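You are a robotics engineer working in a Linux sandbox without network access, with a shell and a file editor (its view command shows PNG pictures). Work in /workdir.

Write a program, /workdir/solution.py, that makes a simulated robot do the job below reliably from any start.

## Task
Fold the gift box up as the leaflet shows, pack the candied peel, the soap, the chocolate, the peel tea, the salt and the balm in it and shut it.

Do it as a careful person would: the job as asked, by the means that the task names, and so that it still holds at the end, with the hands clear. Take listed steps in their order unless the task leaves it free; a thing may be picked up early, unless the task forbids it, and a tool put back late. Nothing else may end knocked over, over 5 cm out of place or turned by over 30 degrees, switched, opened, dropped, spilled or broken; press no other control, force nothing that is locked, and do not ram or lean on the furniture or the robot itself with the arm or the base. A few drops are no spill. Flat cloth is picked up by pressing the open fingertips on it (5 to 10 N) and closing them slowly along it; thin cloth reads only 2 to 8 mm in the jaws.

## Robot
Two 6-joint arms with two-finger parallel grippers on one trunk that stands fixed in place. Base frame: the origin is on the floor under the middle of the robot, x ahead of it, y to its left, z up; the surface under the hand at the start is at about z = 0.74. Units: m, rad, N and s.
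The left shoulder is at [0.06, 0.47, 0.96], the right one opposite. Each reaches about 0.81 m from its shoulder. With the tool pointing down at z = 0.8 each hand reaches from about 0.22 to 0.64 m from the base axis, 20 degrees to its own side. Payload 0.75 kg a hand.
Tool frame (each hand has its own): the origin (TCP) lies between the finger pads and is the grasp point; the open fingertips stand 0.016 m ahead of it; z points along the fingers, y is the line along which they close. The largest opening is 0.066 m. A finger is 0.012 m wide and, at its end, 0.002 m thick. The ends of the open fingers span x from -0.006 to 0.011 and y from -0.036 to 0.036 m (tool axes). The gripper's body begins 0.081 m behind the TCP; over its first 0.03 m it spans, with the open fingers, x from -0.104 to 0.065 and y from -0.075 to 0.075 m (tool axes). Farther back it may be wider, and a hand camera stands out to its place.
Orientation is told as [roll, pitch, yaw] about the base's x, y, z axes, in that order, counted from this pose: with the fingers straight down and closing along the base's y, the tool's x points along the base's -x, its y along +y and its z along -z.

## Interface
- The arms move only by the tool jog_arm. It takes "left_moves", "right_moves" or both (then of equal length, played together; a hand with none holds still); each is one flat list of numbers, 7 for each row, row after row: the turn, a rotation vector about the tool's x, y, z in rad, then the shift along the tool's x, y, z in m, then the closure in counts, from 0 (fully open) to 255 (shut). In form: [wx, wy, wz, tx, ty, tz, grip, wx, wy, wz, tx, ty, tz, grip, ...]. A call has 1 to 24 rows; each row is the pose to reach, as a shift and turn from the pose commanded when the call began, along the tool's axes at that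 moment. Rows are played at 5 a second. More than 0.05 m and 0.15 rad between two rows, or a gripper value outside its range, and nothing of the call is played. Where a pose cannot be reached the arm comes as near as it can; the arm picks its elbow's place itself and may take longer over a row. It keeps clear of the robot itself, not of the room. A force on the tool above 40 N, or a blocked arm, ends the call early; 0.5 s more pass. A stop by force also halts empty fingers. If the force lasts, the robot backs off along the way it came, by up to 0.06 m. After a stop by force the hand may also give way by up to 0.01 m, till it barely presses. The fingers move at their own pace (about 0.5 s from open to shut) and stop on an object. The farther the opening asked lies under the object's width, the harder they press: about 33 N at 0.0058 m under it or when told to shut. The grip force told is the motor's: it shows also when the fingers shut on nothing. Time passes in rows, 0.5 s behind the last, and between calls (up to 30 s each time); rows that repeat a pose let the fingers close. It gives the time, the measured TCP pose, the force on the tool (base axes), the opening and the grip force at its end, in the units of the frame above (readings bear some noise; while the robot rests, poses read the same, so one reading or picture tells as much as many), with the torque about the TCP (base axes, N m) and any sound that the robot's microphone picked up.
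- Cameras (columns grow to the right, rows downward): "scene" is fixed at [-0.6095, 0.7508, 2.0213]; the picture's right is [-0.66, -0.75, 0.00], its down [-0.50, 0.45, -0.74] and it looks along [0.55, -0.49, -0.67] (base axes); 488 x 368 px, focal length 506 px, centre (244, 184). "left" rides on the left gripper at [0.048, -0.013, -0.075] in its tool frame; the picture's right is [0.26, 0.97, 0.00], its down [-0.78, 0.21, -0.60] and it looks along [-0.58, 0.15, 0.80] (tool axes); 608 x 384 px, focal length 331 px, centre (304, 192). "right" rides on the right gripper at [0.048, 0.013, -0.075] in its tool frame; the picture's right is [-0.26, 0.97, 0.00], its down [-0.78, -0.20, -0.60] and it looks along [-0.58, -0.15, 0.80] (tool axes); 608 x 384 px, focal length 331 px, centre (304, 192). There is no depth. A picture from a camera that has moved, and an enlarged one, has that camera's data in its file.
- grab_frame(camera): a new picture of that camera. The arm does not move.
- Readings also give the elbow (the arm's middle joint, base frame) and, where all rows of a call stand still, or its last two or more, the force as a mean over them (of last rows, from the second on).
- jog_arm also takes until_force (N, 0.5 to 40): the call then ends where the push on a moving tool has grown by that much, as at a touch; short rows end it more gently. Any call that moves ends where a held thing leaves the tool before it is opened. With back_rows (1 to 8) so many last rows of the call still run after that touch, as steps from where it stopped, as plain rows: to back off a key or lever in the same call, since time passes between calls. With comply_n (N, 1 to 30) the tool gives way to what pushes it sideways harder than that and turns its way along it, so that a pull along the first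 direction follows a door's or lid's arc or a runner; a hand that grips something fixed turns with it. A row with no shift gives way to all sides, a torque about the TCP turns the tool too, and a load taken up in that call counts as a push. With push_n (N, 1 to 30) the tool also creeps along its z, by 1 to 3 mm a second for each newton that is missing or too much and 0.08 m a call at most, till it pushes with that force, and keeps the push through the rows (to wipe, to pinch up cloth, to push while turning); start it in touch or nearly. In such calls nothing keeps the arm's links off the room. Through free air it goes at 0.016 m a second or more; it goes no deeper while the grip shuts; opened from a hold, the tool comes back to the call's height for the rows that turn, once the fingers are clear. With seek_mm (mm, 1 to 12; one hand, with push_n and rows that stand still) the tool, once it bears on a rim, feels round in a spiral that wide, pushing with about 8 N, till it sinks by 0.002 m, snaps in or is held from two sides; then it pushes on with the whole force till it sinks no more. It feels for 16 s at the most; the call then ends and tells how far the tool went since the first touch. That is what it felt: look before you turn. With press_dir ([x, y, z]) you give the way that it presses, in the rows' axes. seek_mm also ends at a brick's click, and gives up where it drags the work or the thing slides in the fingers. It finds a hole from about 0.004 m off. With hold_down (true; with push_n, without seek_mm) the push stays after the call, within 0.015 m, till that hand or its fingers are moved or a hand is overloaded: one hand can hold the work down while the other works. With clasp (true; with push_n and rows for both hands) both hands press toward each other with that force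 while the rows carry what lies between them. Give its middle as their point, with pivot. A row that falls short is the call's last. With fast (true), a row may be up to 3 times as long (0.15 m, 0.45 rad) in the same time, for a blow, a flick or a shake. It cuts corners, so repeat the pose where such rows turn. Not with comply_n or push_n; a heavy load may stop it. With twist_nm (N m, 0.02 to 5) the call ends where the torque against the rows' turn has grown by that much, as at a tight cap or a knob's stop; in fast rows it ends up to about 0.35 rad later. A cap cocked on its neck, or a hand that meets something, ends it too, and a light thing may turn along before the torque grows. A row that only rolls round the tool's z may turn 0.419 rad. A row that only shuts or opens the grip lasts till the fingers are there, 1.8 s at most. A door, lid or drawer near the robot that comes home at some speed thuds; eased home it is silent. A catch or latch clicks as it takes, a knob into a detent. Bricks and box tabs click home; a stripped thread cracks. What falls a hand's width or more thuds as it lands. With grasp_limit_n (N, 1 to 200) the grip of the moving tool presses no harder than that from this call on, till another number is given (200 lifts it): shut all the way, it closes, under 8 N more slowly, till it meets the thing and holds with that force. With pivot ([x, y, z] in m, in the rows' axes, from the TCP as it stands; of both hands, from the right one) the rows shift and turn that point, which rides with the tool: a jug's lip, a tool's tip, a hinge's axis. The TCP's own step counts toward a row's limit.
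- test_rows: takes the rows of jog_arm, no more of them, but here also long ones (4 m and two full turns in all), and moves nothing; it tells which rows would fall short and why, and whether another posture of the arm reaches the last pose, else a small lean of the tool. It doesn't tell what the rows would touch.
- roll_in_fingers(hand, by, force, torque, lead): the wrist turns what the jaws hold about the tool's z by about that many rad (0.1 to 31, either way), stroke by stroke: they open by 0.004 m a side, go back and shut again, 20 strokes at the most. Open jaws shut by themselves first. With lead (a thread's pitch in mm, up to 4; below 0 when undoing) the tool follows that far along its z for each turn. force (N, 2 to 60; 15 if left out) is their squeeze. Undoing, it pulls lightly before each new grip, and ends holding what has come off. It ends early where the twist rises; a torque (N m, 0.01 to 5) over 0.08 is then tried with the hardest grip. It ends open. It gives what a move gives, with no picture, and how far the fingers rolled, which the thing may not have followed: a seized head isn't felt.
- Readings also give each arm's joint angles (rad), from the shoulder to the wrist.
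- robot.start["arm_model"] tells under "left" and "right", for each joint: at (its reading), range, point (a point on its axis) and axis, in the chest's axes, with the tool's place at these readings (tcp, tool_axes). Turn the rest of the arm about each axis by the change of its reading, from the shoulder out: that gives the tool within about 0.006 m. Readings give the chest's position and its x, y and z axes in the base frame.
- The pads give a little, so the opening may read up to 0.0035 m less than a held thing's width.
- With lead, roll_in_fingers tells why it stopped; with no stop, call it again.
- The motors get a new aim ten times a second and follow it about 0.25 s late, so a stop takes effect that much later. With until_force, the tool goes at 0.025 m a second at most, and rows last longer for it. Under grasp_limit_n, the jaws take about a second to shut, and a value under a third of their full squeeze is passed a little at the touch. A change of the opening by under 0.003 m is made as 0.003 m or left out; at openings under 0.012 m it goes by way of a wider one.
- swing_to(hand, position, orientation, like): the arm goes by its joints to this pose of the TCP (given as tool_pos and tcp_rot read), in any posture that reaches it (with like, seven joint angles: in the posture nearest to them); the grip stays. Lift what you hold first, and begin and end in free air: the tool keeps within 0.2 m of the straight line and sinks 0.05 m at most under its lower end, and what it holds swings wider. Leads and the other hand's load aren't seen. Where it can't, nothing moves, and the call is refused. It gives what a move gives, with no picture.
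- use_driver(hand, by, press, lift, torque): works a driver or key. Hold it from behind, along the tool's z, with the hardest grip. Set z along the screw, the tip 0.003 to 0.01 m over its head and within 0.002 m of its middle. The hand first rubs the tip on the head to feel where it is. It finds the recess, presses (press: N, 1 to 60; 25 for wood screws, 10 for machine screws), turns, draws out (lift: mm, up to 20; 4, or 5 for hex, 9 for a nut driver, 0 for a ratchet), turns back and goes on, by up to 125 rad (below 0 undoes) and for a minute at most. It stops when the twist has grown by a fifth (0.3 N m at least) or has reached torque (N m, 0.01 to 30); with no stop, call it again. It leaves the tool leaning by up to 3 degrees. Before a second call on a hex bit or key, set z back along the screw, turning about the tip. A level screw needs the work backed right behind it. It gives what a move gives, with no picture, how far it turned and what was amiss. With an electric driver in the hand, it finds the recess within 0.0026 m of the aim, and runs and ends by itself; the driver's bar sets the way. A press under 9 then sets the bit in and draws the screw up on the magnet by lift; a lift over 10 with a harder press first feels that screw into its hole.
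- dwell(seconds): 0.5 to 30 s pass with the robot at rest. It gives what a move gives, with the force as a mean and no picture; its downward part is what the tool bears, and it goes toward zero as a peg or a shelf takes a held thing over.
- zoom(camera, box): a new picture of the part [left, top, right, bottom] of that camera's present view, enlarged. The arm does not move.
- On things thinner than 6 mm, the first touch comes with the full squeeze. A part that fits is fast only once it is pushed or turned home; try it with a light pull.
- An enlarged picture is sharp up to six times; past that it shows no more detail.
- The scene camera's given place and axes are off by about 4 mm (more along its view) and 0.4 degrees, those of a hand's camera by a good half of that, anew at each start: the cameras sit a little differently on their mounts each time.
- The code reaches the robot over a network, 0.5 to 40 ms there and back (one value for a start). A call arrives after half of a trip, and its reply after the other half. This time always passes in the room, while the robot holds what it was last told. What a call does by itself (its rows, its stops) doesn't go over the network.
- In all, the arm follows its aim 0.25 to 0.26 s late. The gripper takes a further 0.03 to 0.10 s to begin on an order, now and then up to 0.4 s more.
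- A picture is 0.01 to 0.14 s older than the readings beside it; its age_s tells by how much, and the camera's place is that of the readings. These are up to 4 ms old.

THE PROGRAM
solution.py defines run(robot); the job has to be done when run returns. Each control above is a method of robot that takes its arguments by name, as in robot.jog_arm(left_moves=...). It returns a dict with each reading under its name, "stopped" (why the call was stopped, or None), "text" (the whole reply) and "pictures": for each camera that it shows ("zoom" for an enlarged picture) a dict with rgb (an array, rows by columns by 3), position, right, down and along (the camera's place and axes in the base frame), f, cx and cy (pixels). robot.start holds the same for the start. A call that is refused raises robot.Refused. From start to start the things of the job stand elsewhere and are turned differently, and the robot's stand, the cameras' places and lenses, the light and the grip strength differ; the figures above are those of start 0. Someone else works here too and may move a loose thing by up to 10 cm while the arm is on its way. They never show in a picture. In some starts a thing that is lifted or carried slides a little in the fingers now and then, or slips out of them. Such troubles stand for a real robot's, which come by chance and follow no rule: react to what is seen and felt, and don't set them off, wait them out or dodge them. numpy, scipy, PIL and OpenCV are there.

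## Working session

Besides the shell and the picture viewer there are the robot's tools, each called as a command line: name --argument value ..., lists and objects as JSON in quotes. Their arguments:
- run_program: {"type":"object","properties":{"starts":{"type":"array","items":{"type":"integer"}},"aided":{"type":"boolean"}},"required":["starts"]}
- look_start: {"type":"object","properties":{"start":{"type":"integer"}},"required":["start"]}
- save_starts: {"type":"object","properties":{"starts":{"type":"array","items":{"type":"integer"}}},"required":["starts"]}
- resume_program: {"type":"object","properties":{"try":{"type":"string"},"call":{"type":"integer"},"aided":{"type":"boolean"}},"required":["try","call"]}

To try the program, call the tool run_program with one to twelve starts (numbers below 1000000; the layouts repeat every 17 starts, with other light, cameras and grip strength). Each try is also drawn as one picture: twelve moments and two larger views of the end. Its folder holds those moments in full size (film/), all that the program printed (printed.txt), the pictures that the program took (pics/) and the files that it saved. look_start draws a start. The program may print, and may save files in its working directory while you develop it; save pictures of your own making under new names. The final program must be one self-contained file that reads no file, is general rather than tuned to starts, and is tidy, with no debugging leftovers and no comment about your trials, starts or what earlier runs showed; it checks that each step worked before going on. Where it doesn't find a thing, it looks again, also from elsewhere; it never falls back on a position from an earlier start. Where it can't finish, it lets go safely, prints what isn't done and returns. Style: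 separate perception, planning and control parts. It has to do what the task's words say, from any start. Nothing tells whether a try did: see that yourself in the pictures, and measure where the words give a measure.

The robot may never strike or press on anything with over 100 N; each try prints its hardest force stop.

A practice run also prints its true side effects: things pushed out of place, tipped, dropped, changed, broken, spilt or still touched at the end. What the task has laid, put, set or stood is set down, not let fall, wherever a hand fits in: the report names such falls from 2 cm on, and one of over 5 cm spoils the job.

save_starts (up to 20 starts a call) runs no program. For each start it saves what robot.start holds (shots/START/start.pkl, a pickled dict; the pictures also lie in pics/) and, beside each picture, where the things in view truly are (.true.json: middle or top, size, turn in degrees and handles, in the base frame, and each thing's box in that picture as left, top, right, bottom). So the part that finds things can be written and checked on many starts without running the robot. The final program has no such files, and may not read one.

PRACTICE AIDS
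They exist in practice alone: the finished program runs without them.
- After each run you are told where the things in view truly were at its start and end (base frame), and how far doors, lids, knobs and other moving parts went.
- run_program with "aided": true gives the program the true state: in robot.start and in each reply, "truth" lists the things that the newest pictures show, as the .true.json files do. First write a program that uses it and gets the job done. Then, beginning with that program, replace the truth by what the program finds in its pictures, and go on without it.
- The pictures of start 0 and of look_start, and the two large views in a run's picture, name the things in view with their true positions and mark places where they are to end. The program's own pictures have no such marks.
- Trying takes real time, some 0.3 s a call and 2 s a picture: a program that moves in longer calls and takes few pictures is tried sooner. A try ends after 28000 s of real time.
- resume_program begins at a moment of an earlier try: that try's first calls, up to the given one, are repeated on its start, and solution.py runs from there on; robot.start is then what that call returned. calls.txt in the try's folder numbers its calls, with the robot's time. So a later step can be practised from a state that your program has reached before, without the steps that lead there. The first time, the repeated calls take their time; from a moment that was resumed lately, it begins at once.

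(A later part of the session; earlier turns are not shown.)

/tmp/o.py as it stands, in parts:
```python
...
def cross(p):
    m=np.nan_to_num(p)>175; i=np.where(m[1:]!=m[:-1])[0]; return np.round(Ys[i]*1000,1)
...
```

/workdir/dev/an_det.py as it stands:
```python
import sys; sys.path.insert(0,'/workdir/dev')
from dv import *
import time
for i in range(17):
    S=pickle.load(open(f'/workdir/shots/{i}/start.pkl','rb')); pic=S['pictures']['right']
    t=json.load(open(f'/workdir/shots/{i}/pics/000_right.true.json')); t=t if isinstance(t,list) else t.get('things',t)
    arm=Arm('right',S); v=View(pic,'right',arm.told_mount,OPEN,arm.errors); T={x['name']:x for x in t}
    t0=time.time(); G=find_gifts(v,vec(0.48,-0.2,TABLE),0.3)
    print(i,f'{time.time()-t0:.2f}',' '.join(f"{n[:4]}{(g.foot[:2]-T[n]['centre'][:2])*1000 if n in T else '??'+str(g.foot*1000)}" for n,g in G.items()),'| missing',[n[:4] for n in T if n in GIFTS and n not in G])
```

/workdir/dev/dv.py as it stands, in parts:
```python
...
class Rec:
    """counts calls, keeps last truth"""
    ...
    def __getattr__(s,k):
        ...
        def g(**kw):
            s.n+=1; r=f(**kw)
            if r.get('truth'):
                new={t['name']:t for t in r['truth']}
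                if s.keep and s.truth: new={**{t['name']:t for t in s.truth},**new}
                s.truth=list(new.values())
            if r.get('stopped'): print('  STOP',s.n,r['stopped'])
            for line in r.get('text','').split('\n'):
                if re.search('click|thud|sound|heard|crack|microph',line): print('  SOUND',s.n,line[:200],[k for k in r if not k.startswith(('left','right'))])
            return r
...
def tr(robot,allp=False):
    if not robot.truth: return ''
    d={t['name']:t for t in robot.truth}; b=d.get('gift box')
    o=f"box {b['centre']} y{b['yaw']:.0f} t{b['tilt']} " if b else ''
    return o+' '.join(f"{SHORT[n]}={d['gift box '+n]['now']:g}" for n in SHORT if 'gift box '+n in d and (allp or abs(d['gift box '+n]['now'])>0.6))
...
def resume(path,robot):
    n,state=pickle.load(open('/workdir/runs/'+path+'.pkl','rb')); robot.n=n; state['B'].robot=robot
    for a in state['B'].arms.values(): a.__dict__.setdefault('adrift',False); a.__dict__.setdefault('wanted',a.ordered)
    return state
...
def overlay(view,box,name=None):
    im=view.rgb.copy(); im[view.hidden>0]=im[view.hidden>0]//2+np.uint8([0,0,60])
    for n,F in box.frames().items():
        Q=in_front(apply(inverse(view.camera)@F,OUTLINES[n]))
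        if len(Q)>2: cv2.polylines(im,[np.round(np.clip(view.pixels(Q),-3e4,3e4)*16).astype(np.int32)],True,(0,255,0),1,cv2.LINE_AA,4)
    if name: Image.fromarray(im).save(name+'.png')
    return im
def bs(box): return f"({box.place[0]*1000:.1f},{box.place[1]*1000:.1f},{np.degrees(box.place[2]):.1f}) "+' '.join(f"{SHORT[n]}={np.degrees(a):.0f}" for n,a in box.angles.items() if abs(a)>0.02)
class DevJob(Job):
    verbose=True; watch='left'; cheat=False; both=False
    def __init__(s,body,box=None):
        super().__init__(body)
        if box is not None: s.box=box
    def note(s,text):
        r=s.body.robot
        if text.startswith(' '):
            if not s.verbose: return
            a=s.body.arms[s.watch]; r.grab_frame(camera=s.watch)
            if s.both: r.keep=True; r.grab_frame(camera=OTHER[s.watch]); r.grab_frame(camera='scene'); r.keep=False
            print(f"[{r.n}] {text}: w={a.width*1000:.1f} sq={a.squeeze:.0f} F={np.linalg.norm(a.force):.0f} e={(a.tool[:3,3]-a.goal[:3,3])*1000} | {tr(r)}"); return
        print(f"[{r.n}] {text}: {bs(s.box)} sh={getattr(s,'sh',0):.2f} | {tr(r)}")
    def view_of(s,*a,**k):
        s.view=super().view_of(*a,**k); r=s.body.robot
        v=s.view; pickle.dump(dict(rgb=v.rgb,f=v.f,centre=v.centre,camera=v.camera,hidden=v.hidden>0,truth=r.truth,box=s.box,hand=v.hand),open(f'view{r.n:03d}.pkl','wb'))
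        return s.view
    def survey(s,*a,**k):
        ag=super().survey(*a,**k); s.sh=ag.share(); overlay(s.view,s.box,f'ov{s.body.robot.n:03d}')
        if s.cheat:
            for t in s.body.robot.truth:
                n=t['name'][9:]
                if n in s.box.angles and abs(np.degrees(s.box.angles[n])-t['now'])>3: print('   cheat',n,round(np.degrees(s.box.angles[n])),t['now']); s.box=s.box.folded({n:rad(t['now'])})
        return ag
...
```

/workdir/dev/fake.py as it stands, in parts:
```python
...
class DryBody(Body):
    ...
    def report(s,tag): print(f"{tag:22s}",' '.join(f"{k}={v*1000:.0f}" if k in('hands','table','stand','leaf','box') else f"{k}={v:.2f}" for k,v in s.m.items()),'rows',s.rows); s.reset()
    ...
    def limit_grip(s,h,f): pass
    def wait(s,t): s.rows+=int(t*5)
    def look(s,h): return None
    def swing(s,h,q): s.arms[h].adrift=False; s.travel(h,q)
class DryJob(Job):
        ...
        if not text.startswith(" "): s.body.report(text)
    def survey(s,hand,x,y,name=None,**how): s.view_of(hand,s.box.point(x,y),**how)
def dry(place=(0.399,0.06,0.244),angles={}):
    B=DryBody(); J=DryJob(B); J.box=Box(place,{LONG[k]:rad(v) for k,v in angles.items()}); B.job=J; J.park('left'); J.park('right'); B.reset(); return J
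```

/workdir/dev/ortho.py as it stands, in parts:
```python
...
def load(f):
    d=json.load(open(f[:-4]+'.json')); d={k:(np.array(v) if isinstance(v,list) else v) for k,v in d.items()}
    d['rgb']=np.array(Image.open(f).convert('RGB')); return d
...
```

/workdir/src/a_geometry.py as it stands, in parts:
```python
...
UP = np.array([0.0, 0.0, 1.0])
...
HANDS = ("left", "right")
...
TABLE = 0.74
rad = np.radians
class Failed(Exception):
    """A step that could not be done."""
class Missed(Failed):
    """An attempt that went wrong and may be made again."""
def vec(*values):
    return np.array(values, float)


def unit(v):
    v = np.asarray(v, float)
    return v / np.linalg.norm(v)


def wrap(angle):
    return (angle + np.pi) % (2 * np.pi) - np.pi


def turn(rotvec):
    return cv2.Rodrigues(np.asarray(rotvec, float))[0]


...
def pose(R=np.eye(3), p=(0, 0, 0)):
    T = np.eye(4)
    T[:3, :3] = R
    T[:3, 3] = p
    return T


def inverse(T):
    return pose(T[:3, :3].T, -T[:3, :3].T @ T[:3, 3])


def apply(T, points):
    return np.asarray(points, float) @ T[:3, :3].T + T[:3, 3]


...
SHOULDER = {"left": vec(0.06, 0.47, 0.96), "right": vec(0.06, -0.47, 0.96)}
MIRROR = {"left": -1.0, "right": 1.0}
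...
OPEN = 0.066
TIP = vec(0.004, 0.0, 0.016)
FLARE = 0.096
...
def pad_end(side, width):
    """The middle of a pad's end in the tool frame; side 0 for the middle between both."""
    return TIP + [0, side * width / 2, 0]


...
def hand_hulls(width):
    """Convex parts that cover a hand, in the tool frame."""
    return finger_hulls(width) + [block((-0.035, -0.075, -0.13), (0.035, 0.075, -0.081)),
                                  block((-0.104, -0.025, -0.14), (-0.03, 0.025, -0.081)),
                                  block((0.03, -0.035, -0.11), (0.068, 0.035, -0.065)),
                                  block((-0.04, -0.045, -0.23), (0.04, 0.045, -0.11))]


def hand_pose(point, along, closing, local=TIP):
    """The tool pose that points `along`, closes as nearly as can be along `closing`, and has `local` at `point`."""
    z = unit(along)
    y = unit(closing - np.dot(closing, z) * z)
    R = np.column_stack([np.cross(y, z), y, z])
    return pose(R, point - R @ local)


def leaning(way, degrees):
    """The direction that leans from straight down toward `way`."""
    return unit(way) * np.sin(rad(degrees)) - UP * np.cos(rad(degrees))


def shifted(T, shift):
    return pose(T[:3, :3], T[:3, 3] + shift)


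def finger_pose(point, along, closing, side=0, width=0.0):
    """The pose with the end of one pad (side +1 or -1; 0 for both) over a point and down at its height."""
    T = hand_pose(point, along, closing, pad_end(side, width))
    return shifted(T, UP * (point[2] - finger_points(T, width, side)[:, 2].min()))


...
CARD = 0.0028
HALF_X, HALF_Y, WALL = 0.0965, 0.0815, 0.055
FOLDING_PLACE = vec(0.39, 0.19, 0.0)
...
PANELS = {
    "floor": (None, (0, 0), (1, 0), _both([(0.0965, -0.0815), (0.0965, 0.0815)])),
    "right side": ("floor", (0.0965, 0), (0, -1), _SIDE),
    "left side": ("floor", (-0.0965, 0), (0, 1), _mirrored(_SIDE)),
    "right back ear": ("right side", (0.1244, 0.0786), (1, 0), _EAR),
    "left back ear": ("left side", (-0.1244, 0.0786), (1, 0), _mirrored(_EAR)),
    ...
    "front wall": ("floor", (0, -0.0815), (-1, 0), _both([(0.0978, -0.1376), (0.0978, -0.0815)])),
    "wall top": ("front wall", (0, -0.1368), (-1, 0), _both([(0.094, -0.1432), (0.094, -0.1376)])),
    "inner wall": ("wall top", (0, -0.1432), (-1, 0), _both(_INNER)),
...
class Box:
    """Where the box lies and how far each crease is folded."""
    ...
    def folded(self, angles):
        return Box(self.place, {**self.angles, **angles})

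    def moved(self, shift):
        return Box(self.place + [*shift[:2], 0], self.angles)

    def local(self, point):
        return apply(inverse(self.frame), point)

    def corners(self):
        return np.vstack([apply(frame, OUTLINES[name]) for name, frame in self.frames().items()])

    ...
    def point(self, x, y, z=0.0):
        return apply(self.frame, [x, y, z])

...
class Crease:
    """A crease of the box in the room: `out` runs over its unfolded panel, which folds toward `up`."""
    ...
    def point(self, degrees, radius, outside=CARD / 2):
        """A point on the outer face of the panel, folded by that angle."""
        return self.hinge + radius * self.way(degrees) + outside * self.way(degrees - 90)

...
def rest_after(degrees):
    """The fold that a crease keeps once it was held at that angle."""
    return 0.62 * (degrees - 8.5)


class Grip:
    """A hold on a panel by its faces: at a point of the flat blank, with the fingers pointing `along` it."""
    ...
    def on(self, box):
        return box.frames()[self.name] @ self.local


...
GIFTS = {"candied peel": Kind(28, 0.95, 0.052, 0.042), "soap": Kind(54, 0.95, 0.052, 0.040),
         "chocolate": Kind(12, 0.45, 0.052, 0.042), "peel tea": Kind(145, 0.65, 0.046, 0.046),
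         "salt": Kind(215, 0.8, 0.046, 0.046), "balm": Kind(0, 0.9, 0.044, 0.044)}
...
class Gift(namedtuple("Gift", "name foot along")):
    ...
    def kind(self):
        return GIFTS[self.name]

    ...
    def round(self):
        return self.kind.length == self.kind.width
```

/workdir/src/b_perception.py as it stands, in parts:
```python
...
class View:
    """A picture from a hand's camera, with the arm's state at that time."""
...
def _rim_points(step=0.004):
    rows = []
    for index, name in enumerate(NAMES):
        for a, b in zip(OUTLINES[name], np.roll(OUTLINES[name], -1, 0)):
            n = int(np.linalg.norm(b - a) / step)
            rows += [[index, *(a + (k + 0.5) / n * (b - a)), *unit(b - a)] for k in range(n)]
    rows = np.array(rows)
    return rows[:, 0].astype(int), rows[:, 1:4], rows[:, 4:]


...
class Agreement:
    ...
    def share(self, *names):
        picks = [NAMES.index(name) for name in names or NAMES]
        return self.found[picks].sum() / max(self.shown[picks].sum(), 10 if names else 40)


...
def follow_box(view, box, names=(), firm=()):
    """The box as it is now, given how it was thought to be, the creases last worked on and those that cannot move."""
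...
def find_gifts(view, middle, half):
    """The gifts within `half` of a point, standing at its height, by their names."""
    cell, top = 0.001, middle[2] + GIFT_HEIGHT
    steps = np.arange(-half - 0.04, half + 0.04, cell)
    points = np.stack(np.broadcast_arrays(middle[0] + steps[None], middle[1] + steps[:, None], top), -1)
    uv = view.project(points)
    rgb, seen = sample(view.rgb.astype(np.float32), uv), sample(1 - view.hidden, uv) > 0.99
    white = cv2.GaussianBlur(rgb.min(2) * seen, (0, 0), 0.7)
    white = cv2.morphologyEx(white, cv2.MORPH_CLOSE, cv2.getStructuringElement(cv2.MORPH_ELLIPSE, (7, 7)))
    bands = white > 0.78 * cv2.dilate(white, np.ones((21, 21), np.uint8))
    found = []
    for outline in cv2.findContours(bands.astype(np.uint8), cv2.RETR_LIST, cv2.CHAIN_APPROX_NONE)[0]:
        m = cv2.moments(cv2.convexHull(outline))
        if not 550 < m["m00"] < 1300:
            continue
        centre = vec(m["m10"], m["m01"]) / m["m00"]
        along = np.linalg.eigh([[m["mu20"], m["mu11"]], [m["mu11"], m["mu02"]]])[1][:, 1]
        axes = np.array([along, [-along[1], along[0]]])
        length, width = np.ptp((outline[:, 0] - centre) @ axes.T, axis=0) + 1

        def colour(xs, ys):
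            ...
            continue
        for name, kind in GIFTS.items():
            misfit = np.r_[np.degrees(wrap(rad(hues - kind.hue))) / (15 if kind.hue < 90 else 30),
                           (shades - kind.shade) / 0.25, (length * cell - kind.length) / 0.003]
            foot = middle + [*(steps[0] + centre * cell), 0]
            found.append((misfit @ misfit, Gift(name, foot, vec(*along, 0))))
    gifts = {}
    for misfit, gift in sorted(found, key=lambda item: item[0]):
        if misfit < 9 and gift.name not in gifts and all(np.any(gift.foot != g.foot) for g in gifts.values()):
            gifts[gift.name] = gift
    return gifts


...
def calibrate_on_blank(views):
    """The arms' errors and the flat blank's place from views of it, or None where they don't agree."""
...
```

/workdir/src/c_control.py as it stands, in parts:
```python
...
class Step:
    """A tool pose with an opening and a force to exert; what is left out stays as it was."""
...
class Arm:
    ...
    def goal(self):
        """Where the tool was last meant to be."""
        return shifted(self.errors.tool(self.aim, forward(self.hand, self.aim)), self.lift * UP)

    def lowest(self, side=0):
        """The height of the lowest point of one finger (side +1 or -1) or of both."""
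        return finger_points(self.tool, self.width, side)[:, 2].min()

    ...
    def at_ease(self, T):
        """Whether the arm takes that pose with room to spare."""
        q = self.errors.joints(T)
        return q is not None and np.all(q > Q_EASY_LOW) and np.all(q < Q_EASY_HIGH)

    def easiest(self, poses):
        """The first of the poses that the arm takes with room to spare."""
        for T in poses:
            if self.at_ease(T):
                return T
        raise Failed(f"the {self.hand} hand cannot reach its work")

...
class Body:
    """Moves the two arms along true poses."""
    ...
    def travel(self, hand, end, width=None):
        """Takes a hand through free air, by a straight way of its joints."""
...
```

```bash
cd /workdir && python3 - <<'E'
p='src/b_perception.py'; s=open(p).read()
s=s.replace('''    bands = white > 0.78 * cv2.dilate(white, np.ones((21, 21), np.uint8))
    found = []
    for outline in cv2.findContours(bands.astype(np.uint8), cv2.RETR_LIST, cv2.CHAIN_APPROX_NONE)[0]:
''','''    brightest = cv2.dilate(white, np.ones((21, 21), np.uint8))
    bands = [(white > share * brightest).astype(np.uint8) for share in (0.6, 0.7, 0.8, 0.9)]
    found = []
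    for outline in (o for band in bands for o in cv2.findContours(band, cv2.RETR_LIST, cv2.CHAIN_APPROX_NONE)[0]):
''')
s=s.replace("all(np.any(gift.foot != g.foot) for g in gifts.values())","all(apart(gift.foot, g.foot) > 0.02 for g in gifts.values())")
open(p,'w').write(s)
p='src/a_geometry.py'; s=open(p).read()
s=s.replace('''def wrap(angle):''','''def apart(a, b):
    """The level distance between two points."""
    return np.hypot(a[0] - b[0], a[1] - b[1])


def wrap(angle):''')
open(p,'w').write(s)
E
python3 dev/an_det.py | cut -c1-170
cat > src/d_planning.py <<'E'

# ======================================================================
# Planning: the moves that the job is made of
# ======================================================================

CLEAR = 0.12
LOOKOUTS = {
    "left": [(-0.15, 0.3, 2.1, 0.85, 1.5, -0.1), (0.35, 0.2, 2.0, 0.15, 0.35, -1.65), (0.2, -0.1, 2.6, 1.3, 0.5, -2.1),
             (0.45, 0.65, 1.3, 0.0, 1.35, -2.15), (1.4, 0.55, 1.5, -1.25, 1.0, -2.35),
             (1.55, 0.1, 2.3, -1.65, 1.05, -1.85), (1.2, 0.6, 1.15, -0.1, 1.7, 0.65)],
    "right": [(0.6, 0.2, 2.1, -0.25, 0.4, -0.5), (1.4, 0.45, 1.6, -1.1, 0.75, -2.6), (0.6, 0.9, 0.85, 0.4, 1.6, -1.05),
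              (0.1, 0.45, 2.0, 0.95, 1.3, -1.3), (1.4, 0.5, 1.4, -0.55, 1.6, 0.8), (0.3, 0.75, 1.4, 1.1, 1.15, 2.55),
              (0.15, -0.3, 2.6, 1.6, 0.8, 1.5)]}
PARKED = {hand: hand_pose(vec(0.33, -0.36 * MIRROR[hand], 0.97), -UP, vec(0, 1, 0)) for hand in HANDS}


def outward(hand, point):
    """The level direction from that hand's shoulder to a point."""
    return unit((point - SHOULDER[hand]) * [1, 1, 0])


def tries(count, trouble):
    """Counts the attempts at a step, and fails when they are used up."""
    yield from range(count)
    raise Failed(trouble)


class Moves:
    """What the hands can do with the box, and what is known of it."""

    def __init__(self, body):
        self.body, self.arms = body, body.arms
        self.box = Box(FOLDING_PLACE)
        self.firm = ()

    def note(self, text):
        pass

    # ---- getting about ----

    def move(self, hand, steps, speed=0.15):
        if not self.body.move(speed=speed, **{hand: steps}):
            raise Missed(f"the {hand} hand met something")

    def rise(self, hand, height=CLEAR):
        """Lets go of any push and takes the hand straight up."""
        arm = self.arms[hand]
        here = arm.tool if arm.push.any() else arm.goal
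        if here[2, 3] < TABLE + height - 0.005:
            self.move(hand, [Step(here, push=0), shifted(here, UP * (TABLE + height - here[2, 3]))])

    def go_over(self, hand, T, width, height=CLEAR):
        arm = self.arms[hand]
        self.rise(hand, height)
        if arm.adrift:
            self.body.swing(hand, arm.aim)
        if not self.body.travel(hand, arm.joints(shifted(T, UP * max(TABLE + height - T[2, 3], 0))), width):
            raise Missed(f"the {hand} hand met something on its way")

    def park(self, hand):
        self.go_over(hand, PARKED[hand], None)

    def make_good(self, hand, T, local=TIP, ways=(1, 1, 1), within=0.0012):
        """Moves on by what a point of the hand still lacks of its place in the pose T."""
        arm = self.arms[hand]
        for _ in range(4):
            lack = (apply(T, local) - apply(arm.tool, local)) * ways
            if np.linalg.norm(lack) < within:
                break
            self.move(hand, [shifted(arm.goal, 0.8 * lack * min(1, 0.01 / np.linalg.norm(lack)))], 0.03)

    def stand_off(self):
        """Both hands let go of what they hold or touch, and draw back."""
        for hand, arm in self.arms.items():
            if arm.tool[2, 3] < TABLE + CLEAR + 0.03:
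                width = min(arm.width + 0.015, OPEN) if arm.width > 0.0015 else 0.0
                back = shifted(arm.tool, 0.01 * UP - 0.03 * arm.tool[:3, 2])
                self.body.move(0.06, **{hand: [Step(arm.tool, width, 0)] * 4 + [back]})
                self.body.move(**{hand: [shifted(back, UP * max(TABLE + CLEAR - back[2, 3], 0))]})

    @contextmanager
    def attempt(self):
        """Frees the hands where what is tried within goes wrong, so that it can be looked at and tried again."""
        try:
            yield
        except Missed as why:
            self.note(f"MISSED {why}")
            self.stand_off()

    # ---- looking ----

    def get_bearings(self):
        """Finds the flat blank, and by it how both arms truly stand."""
        for hand in HANDS:
            self.body.swing(hand, self.arms[hand].joints(PARKED[hand]))
        for _ in tries(4, "the flat box was not found"):
            views = []
            for hand in HANDS:
                for joints in LOOKOUTS[hand]:
                    self.body.travel(hand, vec(*joints), OPEN)
                    views.append(self.body.look(hand))
                self.park(hand)
            found = calibrate_on_blank(views)
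            if found:
                errors, self.box = found
                for hand in HANDS:
                    self.arms[hand].errors = errors[hand]
                return

    def view_of(self, hand, point, distance=0.28, way=None, slope=66):
        """Looks at a point along the level direction `way`, from as nearly that slope as the arm allows."""
        arm = self.arms[hand]
        way = outward(hand, point) if way is None else unit(way)
        right = np.cross(UP, way)

        def tool(slope):
            along = leaning(way, 100 - slope)
            place = point - distance * leaning(way, 90 - slope)
            return pose(np.column_stack([right, np.cross(along, right), along]), place) @ inverse(arm.told_mount)

        self.go_over(hand, arm.easiest(tool(s) for s in range(slope, 20, -4)), OPEN)
        return self.body.look(hand)

    def survey(self, hand, x, y, names=(), distance=0.28, **how):
        """Looks at that part of the box, if need be from farther off, and brings what is known of it up to date."""
        for k in tries(3, "the box was lost from sight"):
            view = self.view_of(hand, self.box.point(x + 0.02 * k, y), distance + 0.04 * k, **how)
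            box, agreement = follow_box(view, self.box, names, self.firm)
            self.note_fit(view, box, agreement)
            if agreement.share() > (0.75, 0.65, 0.5)[k]:
                self.box = box
                return view

    # ---- holding and shifting the box ----

    def press(self, hand, x, y, force, lean):
        """Presses the shut fingers on a panel that lies flat, and learns by the touch how high they truly are."""
        arm = self.arms[hand]
        T = finger_pose(self.box.point(x, y, CARD / 2), leaning(vec(0, MIRROR[hand], 0), lean), vec(0, 1, 0))
        self.go_over(hand, T, 0)
        self.move(hand, [shifted(T, 0.012 * UP)])
        self.move(hand, [T, Step(push=-force / 2 * UP), Step(push=-force * UP)], 0.03)
        arm.lift = np.clip(arm.lift + TABLE + CARD - arm.lowest(), -0.005, 0.005)

    def slide(self, place, x=0.0):
        """The left hand presses on the box's floor and slides the box to that place, where it goes on holding it."""
        arm = self.arms["left"]
        self.press("left", x, 0.04, 15, 35)
        shift = vec(*(place[:2] - self.box.place[:2]), 0)
        end = apply(arm.tool, TIP) + shift
        self.move("left", [shifted(arm.goal, shift)], 0.06)
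        self.box = self.box.moved(shift)
        for _ in range(5):
            lack = (end - apply(arm.tool, TIP)) * [1, 1, 0]
            if np.linalg.norm(lack) < 0.002:
                break
            self.move("left", [shifted(arm.goal, lack)], 0.04)
        self.move("left", [arm.tool], 0.04)

    def take(self, hand, name, point, along, states, force=15, depth=0.035, width=0.03):
        """Grips a standing panel so that the hand can follow it through those states of the box."""
        arm = self.arms[hand]
        grips = [Grip(name, point, along, side) for side in (1, -1)]
        grips = [grip for grip in grips if all(arm.at_ease(grip.on(box)) for box in states)]
        if not grips:
            raise Failed(f"the {hand} hand cannot reach the {name}")
        grip = min(grips, key=lambda grip: max(abs(arm.joints(grip.on(box))[5]) for box in states))
        T = pose(grip.on(states[0])[:3, :3], grip.on(self.box)[:3, 3])
        above = shifted(T, -depth * T[:3, 2])
        self.go_over(hand, above, width)
        self.move(hand, [above])
        self.make_good(hand, above, within=0.002)
        self.body.limit_grip(hand, force)
        self.move(hand, [shifted(arm.goal, depth * T[:3, 2])], 0.06)
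        self.make_good(hand, T)
        self.move(hand, [Step(width=0)] * 6)
        self.note("  gripped")
        if not 0.0008 < arm.width < 0.008:
            raise Missed(f"the {name} is not in the fingers")
        return grip

    def let_go(self, hand, width=0.026, depth=0.04):
        arm = self.arms[hand]
        self.move(hand, [Step(arm.tool, push=0)] + [Step(width=width)] * 2, 0.05)
        self.move(hand, [shifted(arm.goal, -depth * arm.goal[:3, 2])], 0.08)

    def carry(self, place):
        """The left hand takes the box to that place by its near side."""
        arm, start = self.arms["left"], self.box.place
        way = [Box(start + t * (place - start), self.box.angles) for t in np.linspace(0, 1, 5)]
        self.take("left", "left side", (-0.129, 0.04, 0), (1, 0), way)
        held = inverse(self.box.frame) @ arm.tool
        self.move("left", [shifted(box.frame @ held, 0.004 * UP) for box in way] + [way[-1].frame @ held], 0.07)
        self.box = way[-1]
        self.make_good("left", self.box.frame @ held, within=0.002)
        self.let_go("left")

    def bring_to(self, place, within=0.012, askew=4):
        """Sees to it that the box stands at that place, square to the robot."""
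        for _ in tries(4, "the box could not be put in place"):
            if apart(self.box.place, place) < within and abs(self.box.place[2] - place[2]) < rad(askew):
                return
            with self.attempt():
                self.carry(place)
            self.survey("left", 0, 0.04)

    # ---- folding a panel that lies flat, with one hand ----

    def land(self, hand, T, width, force):
        """Comes down on the pose T from above and presses there."""
        hover = shifted(T, 0.008 * UP)
        self.go_over(hand, T, width)
        self.move(hand, [shifted(T, 0.06 * UP)])
        self.make_good(hand, shifted(T, 0.06 * UP), within=0.002)
        self.move(hand, [hover], 0.08)
        self.make_good(hand, hover)
        self.move(hand, [shifted(self.arms[hand].goal, -0.008 * UP), Step(push=-force / 2 * UP),
                         Step(push=-force * UP)], 0.03)

    def stroke(self, crease, depth, sway, most, force):
        """One left finger pins the card behind a crease; the other takes the panel's edge up, to `most` degrees."""
        hand, arm = "left", self.arms["left"]
        side = 1 if np.cross(crease.up, crease.out) @ outward(hand, crease.hinge) < 0 else -1
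        reach, height = depth * np.cos(rad(crease.fold)), depth * np.sin(rad(max(crease.fold, 0)))
        flat = height < 0.004

        def rolled(point, finger, degrees, gap):
            return finger_pose(point, unit(sway - crease.way(degrees + 90)), side * crease.way(degrees), finger, gap)

        self.body.limit_grip(hand, 8)
        if flat:
            width = min(depth + 0.014, OPEN)
            foot = crease.hinge + (depth + 0.006) * crease.out - CARD / 2 * UP
            self.land(hand, rolled(foot, side, -6, width), width, 3)
            foot = foot - 0.007 * crease.out
            self.move(hand, [shifted(arm.goal, -0.007 * crease.out)], 0.02)
            self.make_good(hand, rolled(foot, side, -6, width), pad_end(side, width), (1, 1, 0), 0.0015)
            foot = apply(arm.tool, pad_end(side, width)) * [1, 1, 0] + TABLE * UP
            self.move(hand, [Step(rolled(foot, side, -5, width), push=-force * UP)], 0.02)
            level = arm.lowest(side)
            for degrees in np.arange(-3.0, 1.5, 0.35):
                self.move(hand, [rolled(foot, side, degrees, width)], 0.02)
                if arm.lowest(side) > max(level + 0.0003, arm.lowest(-side) - 0.0033):
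                    break
            self.note(f"  level {degrees:.1f} rise {(arm.lowest(side) - level) * 1000:.2f}")
            start, back, height = degrees, arm.width - depth, 0.0
        else:
            start, back = -1.0, min(OPEN - 0.005 - reach + FLARE * height, 0.032)
            self.land(hand, rolled(crease.hinge - back * crease.out + CARD / 2 * UP, -side, start, OPEN), OPEN, force)
        pin = apply(arm.tool, pad_end(-side, arm.width)) * [1, 1, 0] + (TABLE + CARD) * UP
        back = back if flat else (crease.hinge - pin) @ crease.out

        def lead(degrees):
            """By how much the panel is ahead of the hand's roll while its edge sticks to the finger."""
            return np.arcsin(min((height + back * np.sin(rad(degrees))) / depth, 0.93))

        def carried(degrees):
            gap = depth * np.cos(lead(degrees)) + back * np.cos(rad(degrees)) - FLARE * height
            return Step(rolled(pin, -side, degrees, gap), gap - (0.010 if flat else 0.007))

        roll = next((a for a in range(42, 15, -1) if a + np.degrees(lead(a)) <= most), 15)
        self.move(hand, [carried(start)] * 5, 0.02)
        self.note("  touch")
        rolls = np.r_[np.arange(start, 4, 0.5 if flat else 1), np.linspace(4, roll, 26 if flat else 17)]
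        self.move(hand, [carried(a) for a in rolls], 0.035)
        fold = roll + np.degrees(lead(roll))
        if lead(roll) > rad(58) and most > 120:
            self.note("  rolled")
            lean = rad(roll) + FLARE
            fold = min(np.degrees(lean + np.arccos(-np.cos(lean) * back / depth)), most)
            gap = (back * np.sin(rad(fold)) + CARD) / np.sin(rad(fold - roll))
            self.body.limit_grip(hand, 16)
            self.move(hand, [Step(rolled(pin, -side, roll, gap), max(gap - 0.006, 0), -(force + 2) * UP)], 0.008)
        self.body.wait(6.0)
        self.note(f"  held {fold:.0f} back {back * 1000:.1f} grip {arm.grip * 1000:.1f}")
        self.move(hand, [Step(rolled(pin, -side, roll, OPEN), OPEN, -10 * UP)], 0.02)
        self.move(hand, [Step(arm.tool, push=0), shifted(rolled(pin, -side, roll, OPEN), 0.005 * UP),
                         shifted(rolled(pin + 0.004 * crease.out, -side, 15, OPEN), 0.012 * UP)], 0.06)
        return min(rest_after(fold), 90)

    def fold_flat_panel(self, name, at, depth, enough, most, sway=0.0, force=15):
        """Strokes a panel up until it stays folded by `enough` degrees."""
        home = self.box.place
        for _ in tries(10, f"the {name} would not fold"):
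            if self.box.fold(name) > enough:
                return
            with self.attempt():
                if apart(self.box.place, home) > 0.035:
                    self.slide(home)
                    self.survey("left", 0, 0.04)
                crease = Crease(self.box, name, at)
                force -= 2
                rest = self.stroke(crease, depth, self.box.way(0, sway), most, force + 2)
                force += 2
                self.box = self.box.folded({name: rad(rest)})
            x, y, _ = self.box.local(Crease(self.box, name, at).hinge)
            self.survey("left", 0.5 * x, y - 0.03, [name])
            self.note(name)
E
cat > src/e_job.py <<'E'

# ======================================================================
# Planning: the job, step by step
# ======================================================================

FRONT_PLACE = vec(0.36, 0.04, 0.0)
LID_PLACE = vec(0.415, 0.03, 0.0)
PACKING_PLACE = vec(0.36, -0.02, 0.0)
FRONT = ("front wall", "wall top", "inner wall")
TRAY = {"left side": 89, "right side": 89, "left front ear": 90, "right front ear": 90}
ROLL_COURSE = [(70, 15, 30), (88, 20, 42), (90, 20, 68), (90, 22, 93), (90, 35, 105), (90, 60, 105), (90, 90, 90)]
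RIDGE_Y, RIDGE_Z = -0.0765, 0.0595
FORMER_X = 0.06
SLOTS = {False: [(0.056, -0.027), (-0.056, -0.027), (0.0, 0.029)], True: [(0.057, 0.029), (-0.057, 0.029), (0.0, -0.027)]}
SHELF_LOOKOUTS = [(0.38, -0.30), (0.52, -0.28), (0.45, -0.42), (0.60, -0.36), (0.30, -0.40), (0.55, -0.12)]
GRASP_HEIGHT, GRASP_LEAN, GRASP_FORCE = 0.007, 12, 4


def in_radians(degrees):
    return {name: rad(angle) for name, angle in degrees.items()}


def past_leaflet(points):
    """How far the points reach into the room ahead that is left to the leaflet."""
    points = points[abs(points[:, 1]) < 0.23]
    return np.max(points[:, 0] - 0.595 - 0.3 * (points[:, 2] - TABLE), initial=-1.0)


class Job(Moves):
    """The leaflet's steps, each tried until it is seen to be done."""

    # ---- the sides and their ears ----

    def fold_sides(self):
        shift = vec(0.335, 0.13 - 0.09 * self.box.place[2], 0) - self.box.point(-HALF_X, 0.04)
        allowed = max(past_leaflet(self.box.corners()), 0)
        shift[0] -= max(past_leaflet(self.box.moved(shift).corners()) - allowed, 0)
        with self.attempt():
            self.slide(self.box.moved(shift).place)
        self.survey("left", 0, 0.04)
        self.fold_flat_panel("left side", 0.04, 0.0547, 75, 139)
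        self.bring_to(FOLDING_PLACE)
        self.fold_flat_panel("right side", 0.06, 0.0547, 75, 139, sway=-0.15)

    def fold_ear(self, name, end=155):
        """Grips an ear, turns it well past square, holds it there and brings it back to where it rests."""
        wall, (x, y), _, _ = PANELS[name]
        across, along = np.sign(x), np.sign(y)

        def states(*degrees):
            return [self.box.folded({wall: rad(87), name: rad(a)}) for a in np.linspace(*degrees, 8)]

        there, back = states(self.box.fold(name), end), states(end, rest_after(end) - 4)
        grip = self.take("left", name, (across * 0.131, along * 0.119, 0), (-across, 0), there, 20)
        self.move("left", [grip.on(box) for box in there], 0.05)
        self.make_good("left", grip.on(there[-1]))
        self.body.wait(6.0)
        self.note("  turned")
        self.box = self.box.folded({name: back[-1].angles[name]})
        self.move("left", [grip.on(box) for box in back], 0.05)
        self.let_go("left")

    def fold_ears(self):
        self.bring_to(FOLDING_PLACE)
        for name, hold in (("left back ear", -0.06), ("right back ear", -0.06), ("right front ear", -0.06),
                           ("left front ear", 0.07)):
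            for _ in tries(4, f"the {name} would not fold"):
                with self.attempt():
                    right = self.arms["right"]
                    if not right.push.any() or apart(right.tool[:3, 3], self.box.point(hold, -0.175)) > 0.04:
                        self.park("left")
                        self.press("right", hold, -0.175, 14, 38)
                    self.fold_ear(name)
                self.survey("left", 0, 0, [name])
                self.note(name)
                if self.box.fold(name) > 83:
                    break
        self.park("right")

    # ---- the front wall ----

    def front(self, wall, top, inner):
        return self.box.folded(in_radians(dict(zip(FRONT, (wall, top, inner)))))

    def raise_front_wall(self):
        """Grips the inner wall and stands the front wall up by it, long enough for its crease to set."""
        wall, roll = self.box.fold("front wall"), self.box.fold("wall top", "inner wall")
        self.box = self.front(wall, roll / 2, roll / 2)
        there = [self.front(a, b, b) for a, b in np.linspace((wall, max(roll, 42) / 2), (92, 6), 9)]
        back = [self.front(a, b, b) for a, b in np.linspace((92, 6), (50, 12), 4)]
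        grip = self.take("right", "inner wall", (-0.025, -0.183, 0), (0, 1), there, 20)
        self.move("right", [grip.on(box) for box in there], 0.05)
        self.make_good("right", grip.on(there[-1]))
        self.body.wait(6.0)
        self.note("  raised")
        self.move("right", [grip.on(box) for box in back], 0.05)
        self.box = self.front(47, 9, 21)
        self.let_go("right")

    def former(self, wall, top, inner, off=0.0):
        """One fingertip on the inner wall and the other just clear of the front wall, with the creases so folded."""
        box, inward = self.front(wall, top, inner), self.box.way(0, 1)
        radius = np.interp(top + inner, (115, 180), (0.028, 0.032))
        clear = np.interp(top + inner, (62, 88, 115, 140), (0.03, 0.02, 0.006, 0))
        tip = Crease(box, "inner wall", FORMER_X).point(inner, radius, CARD / 2 + off)
        span = tip - Crease(box, "front wall", FORMER_X).point(wall, 0.026, CARD / 2 + clear + off)
        lean = np.clip(np.degrees(np.arctan2(span @ UP, span @ inward)), -5, 52)
        gap = min(np.linalg.norm(span), OPEN)
        return Step(hand_pose(tip, leaning(inward, lean), inward, pad_end(1, gap)), gap,
                    np.interp(wall, (50, 90), (0, 2)) * inward)

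    def roll_front_wall(self):
        """One finger draws the inner wall over and down while the other comes to bear on the front wall."""
        right = self.arms["right"]
        now = [self.box.fold(name) for name in FRONT]
        stages = [(*now, 0.012), (*now, 0)] + [(*np.maximum(now, stage), 0) for stage in ROLL_COURSE]
        start = self.former(*stages[0])
        self.body.limit_grip("right", 30)
        self.go_over("right", start.tool, OPEN)
        self.move("right", [start])
        self.make_good("right", start.tool, within=0.002)
        self.note("  ready")
        for first, last in zip(stages, stages[1:]):
            self.move("right", [self.former(*state) for state in np.linspace(first, last, 8)], 0.04)
            self.note(f"  formed {np.round(last[:3])}")
        self.move("right", [Step(width=0, push=-5 * UP)] * 8)
        self.body.wait(3.0)
        self.note("  squeezed")
        if not 0.005 < right.width < 0.016:
            raise Missed("the front wall is not between the fingers")
        self.body.limit_grip("right", 5)
        self.move("right", [Step(right.tool, push=0)] + [Step(width=0.022)] * 3 + [Step(width=0)] * 6)
        self.box = self.front(90, 50, 115).folded(in_radians(TRAY))
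        self.note("  eased")

    def press_tabs_home(self):
        """The left fingers press on the wall's top, beside the right ones that hold it folded, till the tabs click."""
        self.survey("left", -0.02, 0.0)
        self.note("  seen")
        T = hand_pose(self.box.point(-0.078, RIDGE_Y, RIDGE_Z), leaning(self.box.way(0, -1), 30), self.box.way(1, 0))
        self.go_over("left", shifted(T, self.box.way(0, 0.06)), 0, 0.11)
        self.move("left", [shifted(T, 0.012 * UP)])
        self.make_good("left", shifted(T, 0.012 * UP))
        self.move("left", [shifted(self.arms["left"].goal, -0.012 * UP)], 0.02)
        clicks = self.body.clicks
        for force in (6, 12, 18, 24, 29):
            self.move("left", [Step(push=-force * UP)] * 10)
            self.note(f"  push {force}")
        self.body.wait(4.0)
        self.rise("left")
        self.park("left")
        self.let_go("right", 0.03)
        self.box = self.front(90, 79, 101) if self.body.clicks > clicks else self.front(52, 32, 72)

    def fold_front(self):
        self.fold_flat_panel("wall top", 0.0, 0.058, 24, 110)
        for _ in tries(6, "the front wall would not lock"):
            with self.attempt():
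                if not self.arms["left"].push.any():
                    self.park("right")
                    self.slide(FRONT_PLACE, 0.03)
                    self.survey("right", 0, -0.1, ["wall top"] if self.box.fold("front wall") < 35 else ())
                    self.note("front held")
                if self.box.fold("front wall") < 35:
                    self.raise_front_wall()
                else:
                    self.roll_front_wall()
                    self.press_tabs_home()
            self.survey("right", 0, -0.07, ["front wall"])
            self.note("front")
            if self.box.fold("front wall") > 84:
                break
        self.box = self.front(90, 79, 101).folded(in_radians(TRAY))
        self.firm = (*FRONT, *TRAY)
        self.park("right")

    # ---- the back wall and the lid ----

    def crease_lid(self):
        """Creases the lid's wings and its flap while the lid still lies on the table."""
        with self.attempt():
            self.slide(LID_PLACE)
        self.survey("left", 0, 0.15)
        self.fold_flat_panel("left lid wing", 0.016, 0.047, 76, 170, force=13)
        self.fold_flat_panel("right lid wing", 0.016, 0.047, 76, 170, sway=0.2)
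        self.fold_flat_panel("lid flap", 0.0, 0.0462, 45, 95)

    def hold_by_ridge(self):
        """The right fingers press on the front wall's top, well out of the lid's way."""
        T = hand_pose(self.box.point(0, RIDGE_Y, RIDGE_Z), leaning(self.box.way(0, 1), 52), self.box.way(0, 1))
        self.go_over("right", T, 0, 0.14)
        self.move("right", [shifted(T, 0.012 * UP)])
        self.make_good("right", shifted(T, 0.012 * UP))
        self.move("right", [shifted(self.arms["right"].goal, -0.012 * UP), Step(push=-6 * UP), Step(push=-12 * UP)], 0.03)

    def back(self, wall, lid, flap=None):
        return self.box.folded(in_radians({"back wall": wall, "lid": lid} | ({"lid flap": flap} if flap else {})))

    def from_behind(self, point, lean):
        """The left hand's pose with its shut fingertips at that point, pointing toward the box's front."""
        return hand_pose(point, leaning(self.box.way(0, -1), lean), self.box.way(0, 1, -1))

    def behind_lid(self, wall, lid, radius, lean=72):
        return self.from_behind(Crease(self.back(wall, lid), "lid").point(lid, radius, CARD / 2 + 0.002), lean)

    def lift_lid(self):
        """Lifts the lid by its flap, so that it stays far enough off the table for a finger to get under it."""
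        there = [self.back(0.3 * a, 0.7 * a) for a in np.linspace(self.box.fold("back wall", "lid"), 46, 6)]
        back = [self.back(0.3 * a, 0.7 * a) for a in np.linspace(46, 18, 4)]
        grip = self.take("left", "lid flap", (0.0, 0.315, 0), (0, -1), there)
        self.move("left", [grip.on(box) for box in there], 0.08)
        self.make_good("left", grip.on(there[-1]), within=0.003)
        self.body.wait(5.0)
        self.note("  lifted")
        self.move("left", [grip.on(box) for box in back], 0.08)
        self.box = back[-1]
        self.let_go("left")
        self.note("  let go")

    def push_back_wall_up(self):
        """The left fingers get under the lid, work down to its crease and push the back wall upright."""
        scoop = [self.from_behind(self.box.point(0, y, z), lean) for y, z, lean in
                 ((0.315, 0.012, 45), (0.272, 0.012, 45), (0.258, 0.06, 70), (0.215, 0.07, 75), (0.165, 0.06, 72))]
        self.go_over("left", scoop[0], 0, 0.14)
        self.move("left", scoop, 0.07)
        self.note("  under")
        for wall, lid in ((30, 36), (45, 33), (60, 32), (75, 30), (90, 28)):
            T = self.behind_lid(wall, lid, 0.048)
            self.move("left", [T], 0.05)
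            self.make_good("left", T, within=0.003)
            self.note(f"  wall {wall} {lid}")
        self.body.wait(6.0)
        self.note("  held")
        self.move("left", [self.behind_lid(70, 22, 0.048), self.behind_lid(45, 12, 0.055)], 0.08)
        self.box = self.back(48, 12)
        self.leave_lid()

    def leave_lid(self):
        """The left hand comes out from under the lid."""
        out = shifted(self.arms["left"].goal, self.box.way(0, 0.08))
        self.move("left", [out, shifted(out, self.box.way(0, 0.02, 0.08))])

    def raise_back_wall(self):
        self.bring_to(PACKING_PLACE, 0.008, 3)
        for _ in tries(3, "the back wall would not stand up"):
            with self.attempt():
                self.hold_by_ridge()
                self.lift_lid()
                self.push_back_wall_up()
            self.survey("right", 0, 0.03, ["back wall", "lid"], 0.33)
            self.note("back wall")
            if self.box.fold("back wall") > 30:
                return

    # ---- packing ----

    def look_into_box(self):
        """The gifts that lie in the box."""
        view = self.survey("right", 0, 0, distance=0.33)
        gifts = find_gifts(view, self.box.point(0, 0, CARD / 2), 0.11)
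        return {name: gift for name, gift in gifts.items()
                if np.all(abs(self.box.local(gift.foot)[:2]) < (HALF_X - 0.015, HALF_Y - 0.015))}

    def look_for_gifts(self, names):
        """Looks over the table until those gifts have been seen, or all of it has."""
        gifts = {}
        for x, y in SHELF_LOOKOUTS:
            view = self.view_of("right", vec(x, y, TABLE), 0.36)
            seen = find_gifts(view, vec(x, y, TABLE), 0.25)
            gifts |= {name: gift for name, gift in seen.items() if name in names}
            if len(gifts) == len(names):
                break
        return gifts

    def grasp_pose(self, foot, way, lean):
        """The right hand round a gift, leaning toward `way` and closing across it."""
        return hand_pose(foot + GRASP_HEIGHT * UP, leaning(way, lean), np.cross(UP, way))

    def plain_grasp(self, gift):
        """The way to lean for a grasp with which the gift can go into the box, if the arm has room for one."""
        out = outward("right", gift.foot)
        ways = [turn(rad(a) * UP) @ out for a in (0, 30, -30)] if gift.round else [gift.along, -gift.along]
        for way in sorted(ways, key=lambda way: -way @ out):
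            T = self.grasp_pose(gift.foot, way, GRASP_LEAN)
            if self.arms["right"].at_ease(T) and past_leaflet(apply(T, np.vstack(hand_hulls(OPEN)))) < 0:
                return way

    def pick(self, gift, way, lean):
        """Checks from close above where the gift lies, grips it and tells the hand's pose against its foot."""
        arm = self.arms["right"]
        T = self.grasp_pose(gift.foot, way, lean)
        hover = shifted(T, -0.07 * T[:3, 2])
        self.go_over("right", hover, OPEN)
        self.move("right", [hover])
        seen = find_gifts(self.body.look("right"), gift.foot, 0.04).get(gift.name)
        self.note_gift(gift, seen)
        if not seen or apart(seen.foot, gift.foot) > 0.02:
            raise Missed(f"the {gift.name} is no longer where it was")
        if not gift.round:
            way = max((s * a for a in (seen.along, np.cross(UP, seen.along)) for s in (1, -1)), key=lambda a: a @ way)
        T = self.grasp_pose(seen.foot, way, lean)
        self.body.limit_grip("right", GRASP_FORCE)
        self.move("right", [shifted(T, 0.022 * UP)], 0.1)
        self.make_good("right", shifted(T, 0.022 * UP))
        self.move("right", [shifted(arm.goal, -0.022 * UP)], 0.05)
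        self.make_good("right", T)
        self.move("right", [Step(width=0)] * 9)
        self.note("  picked")
        if not gift.kind.width - 0.005 < arm.width < gift.kind.length + 0.003:
            raise Missed(f"the {gift.name} is not in the fingers")
        return apply(arm.tool, TIP)[2] - TABLE

    def set_down(self, foot, way, lean, height, over):
        """Carries the held gift at the height `over`, sets it down and lets it go."""
        arm, width = self.arms["right"], self.arms["right"].width
        T = shifted(self.grasp_pose(foot, way, lean), (height - GRASP_HEIGHT) * UP)
        self.go_over("right", T, None, over)
        if abs(arm.width - width) > 0.004:
            raise Missed("the gift slipped out of the fingers")
        self.move("right", [shifted(T, 0.022 * UP)], 0.08)
        self.make_good("right", shifted(T, 0.022 * UP))
        self.move("right", [shifted(arm.goal, -0.0225 * UP)], 0.04)
        self.make_good("right", shifted(T, -0.0005 * UP), ways=(0, 0, 1))
        self.note("  down")
        self.move("right", [Step(width=min(width + 0.007, OPEN))] * 5)
        self.move("right", [shifted(arm.goal, 0.02 * UP)], 0.05)

    def fetch(self, gift, others):
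        """Brings a gift that lies far out to a free spot nearer by."""
        arm, out = self.arms["right"], outward("right", gift.foot)
        ways = [s * a for a in (gift.along, np.cross(UP, gift.along)) for s in (1, -1)]
        way = out if gift.round else max(ways, key=lambda way: way @ out)
        spots = [vec(x, y, TABLE) for x in np.arange(0.34, 0.51, 0.02) for y in np.arange(-0.42, -0.21, 0.02)]
        for lean in (28, 34, 40):
            for spot in sorted(spots, key=lambda spot: apart(spot, gift.foot)):
                if (all(apart(spot, other.foot) > 0.085 for other in others) and apart(spot, gift.foot) > 0.05
                        and all(arm.at_ease(self.grasp_pose(foot, way, lean)) for foot in (gift.foot, spot))):
                    self.set_down(spot, way, lean, self.pick(gift, way, lean), 0.05)
                    return gift._replace(foot=spot)
        raise Failed(f"the {gift.name} is out of reach")

    def pack(self):
        self.park("left")
        loose = {}
        for _ in tries(16, "not all gifts could be packed"):
            packed = self.look_into_box()
            self.note(f"packed {[(n[:4], np.round(self.box.local(g.foot)[:2] * 1000).tolist()) for n, g in packed.items()]}")
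            names = [name for name in GIFTS if name not in packed]
            if not names:
                return
            if not any(name in loose for name in names):
                loose = self.look_for_gifts(names)
            if not loose:
                continue
            gift = min((loose[name] for name in names if name in loose), key=lambda g: apart(g.foot, SHOULDER["right"]))
            others, loose = {name: other for name, other in loose.items() if name != gift.name}, {}
            with self.attempt():
                if self.plain_grasp(gift) is None:
                    gift = self.fetch(gift, others.values())
                slots = [self.box.point(x, y, CARD / 2) for x, y in SLOTS[gift.round]]
                slot = max(slots, key=lambda slot: min([0.04] + [apart(slot, g.foot) for g in packed.values()]))
                height = self.pick(gift, self.plain_grasp(gift), GRASP_LEAN)
                self.set_down(slot, self.box.way(1, 0), GRASP_LEAN, height, 0.095)
                loose = others
E
cat > dev/dv.py.new <<'E'
E
python3 - <<'E'
p='/workdir/dev/dv.py'; s=open(p).read()
i=s.index('class DevJob')
s=s[:i]+'''LOG=[]
def log(*a,show=False):
    t=' '.join(map(str,a)); open('log.txt','a').write(t+'\\n')
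    if show: print(t)
class DevJob(Job):
    verbose=False; watch=None; both=False; show=False
    def note(s,text):
        r=s.body.robot
        if text.startswith(' '):
            A=' '.join(f"{h[0].upper()} w={a.width*1000:.1f} sq={a.squeeze:.0f} F={np.linalg.norm(a.force):.0f} e={(a.tool[:3,3]-a.goal[:3,3])*1000}" for h,a in s.arms.items() if a.tool[2,3]<0.93)
            t=''
            if s.verbose:
                r.grab_frame(camera=s.watch or 'scene')
                if s.both: r.keep=True; [r.grab_frame(camera=c) for c in ('left','right','scene') if c!=(s.watch or 'scene')]; r.keep=False
                t=tr(r)
            log(f"[{r.n}] {text}: {A} | {t}",show=s.show); return
        log(f"[{r.n}] {text}: {bs(s.box)} sh={getattr(s,'sh',0):.2f} | {tr(r)}",show=s.show or 'MISS' in text)
    def note_fit(s,v,box,ag):
        r=s.body.robot; s.sh=ag.share(); overlay(v,box,f'ov{r.n:04d}')
        if s.sh<0.75: log(f'[{r.n}] POOR FIT {s.sh:.2f} {bs(box)}',show=True)
    def note_gift(s,gift,seen):
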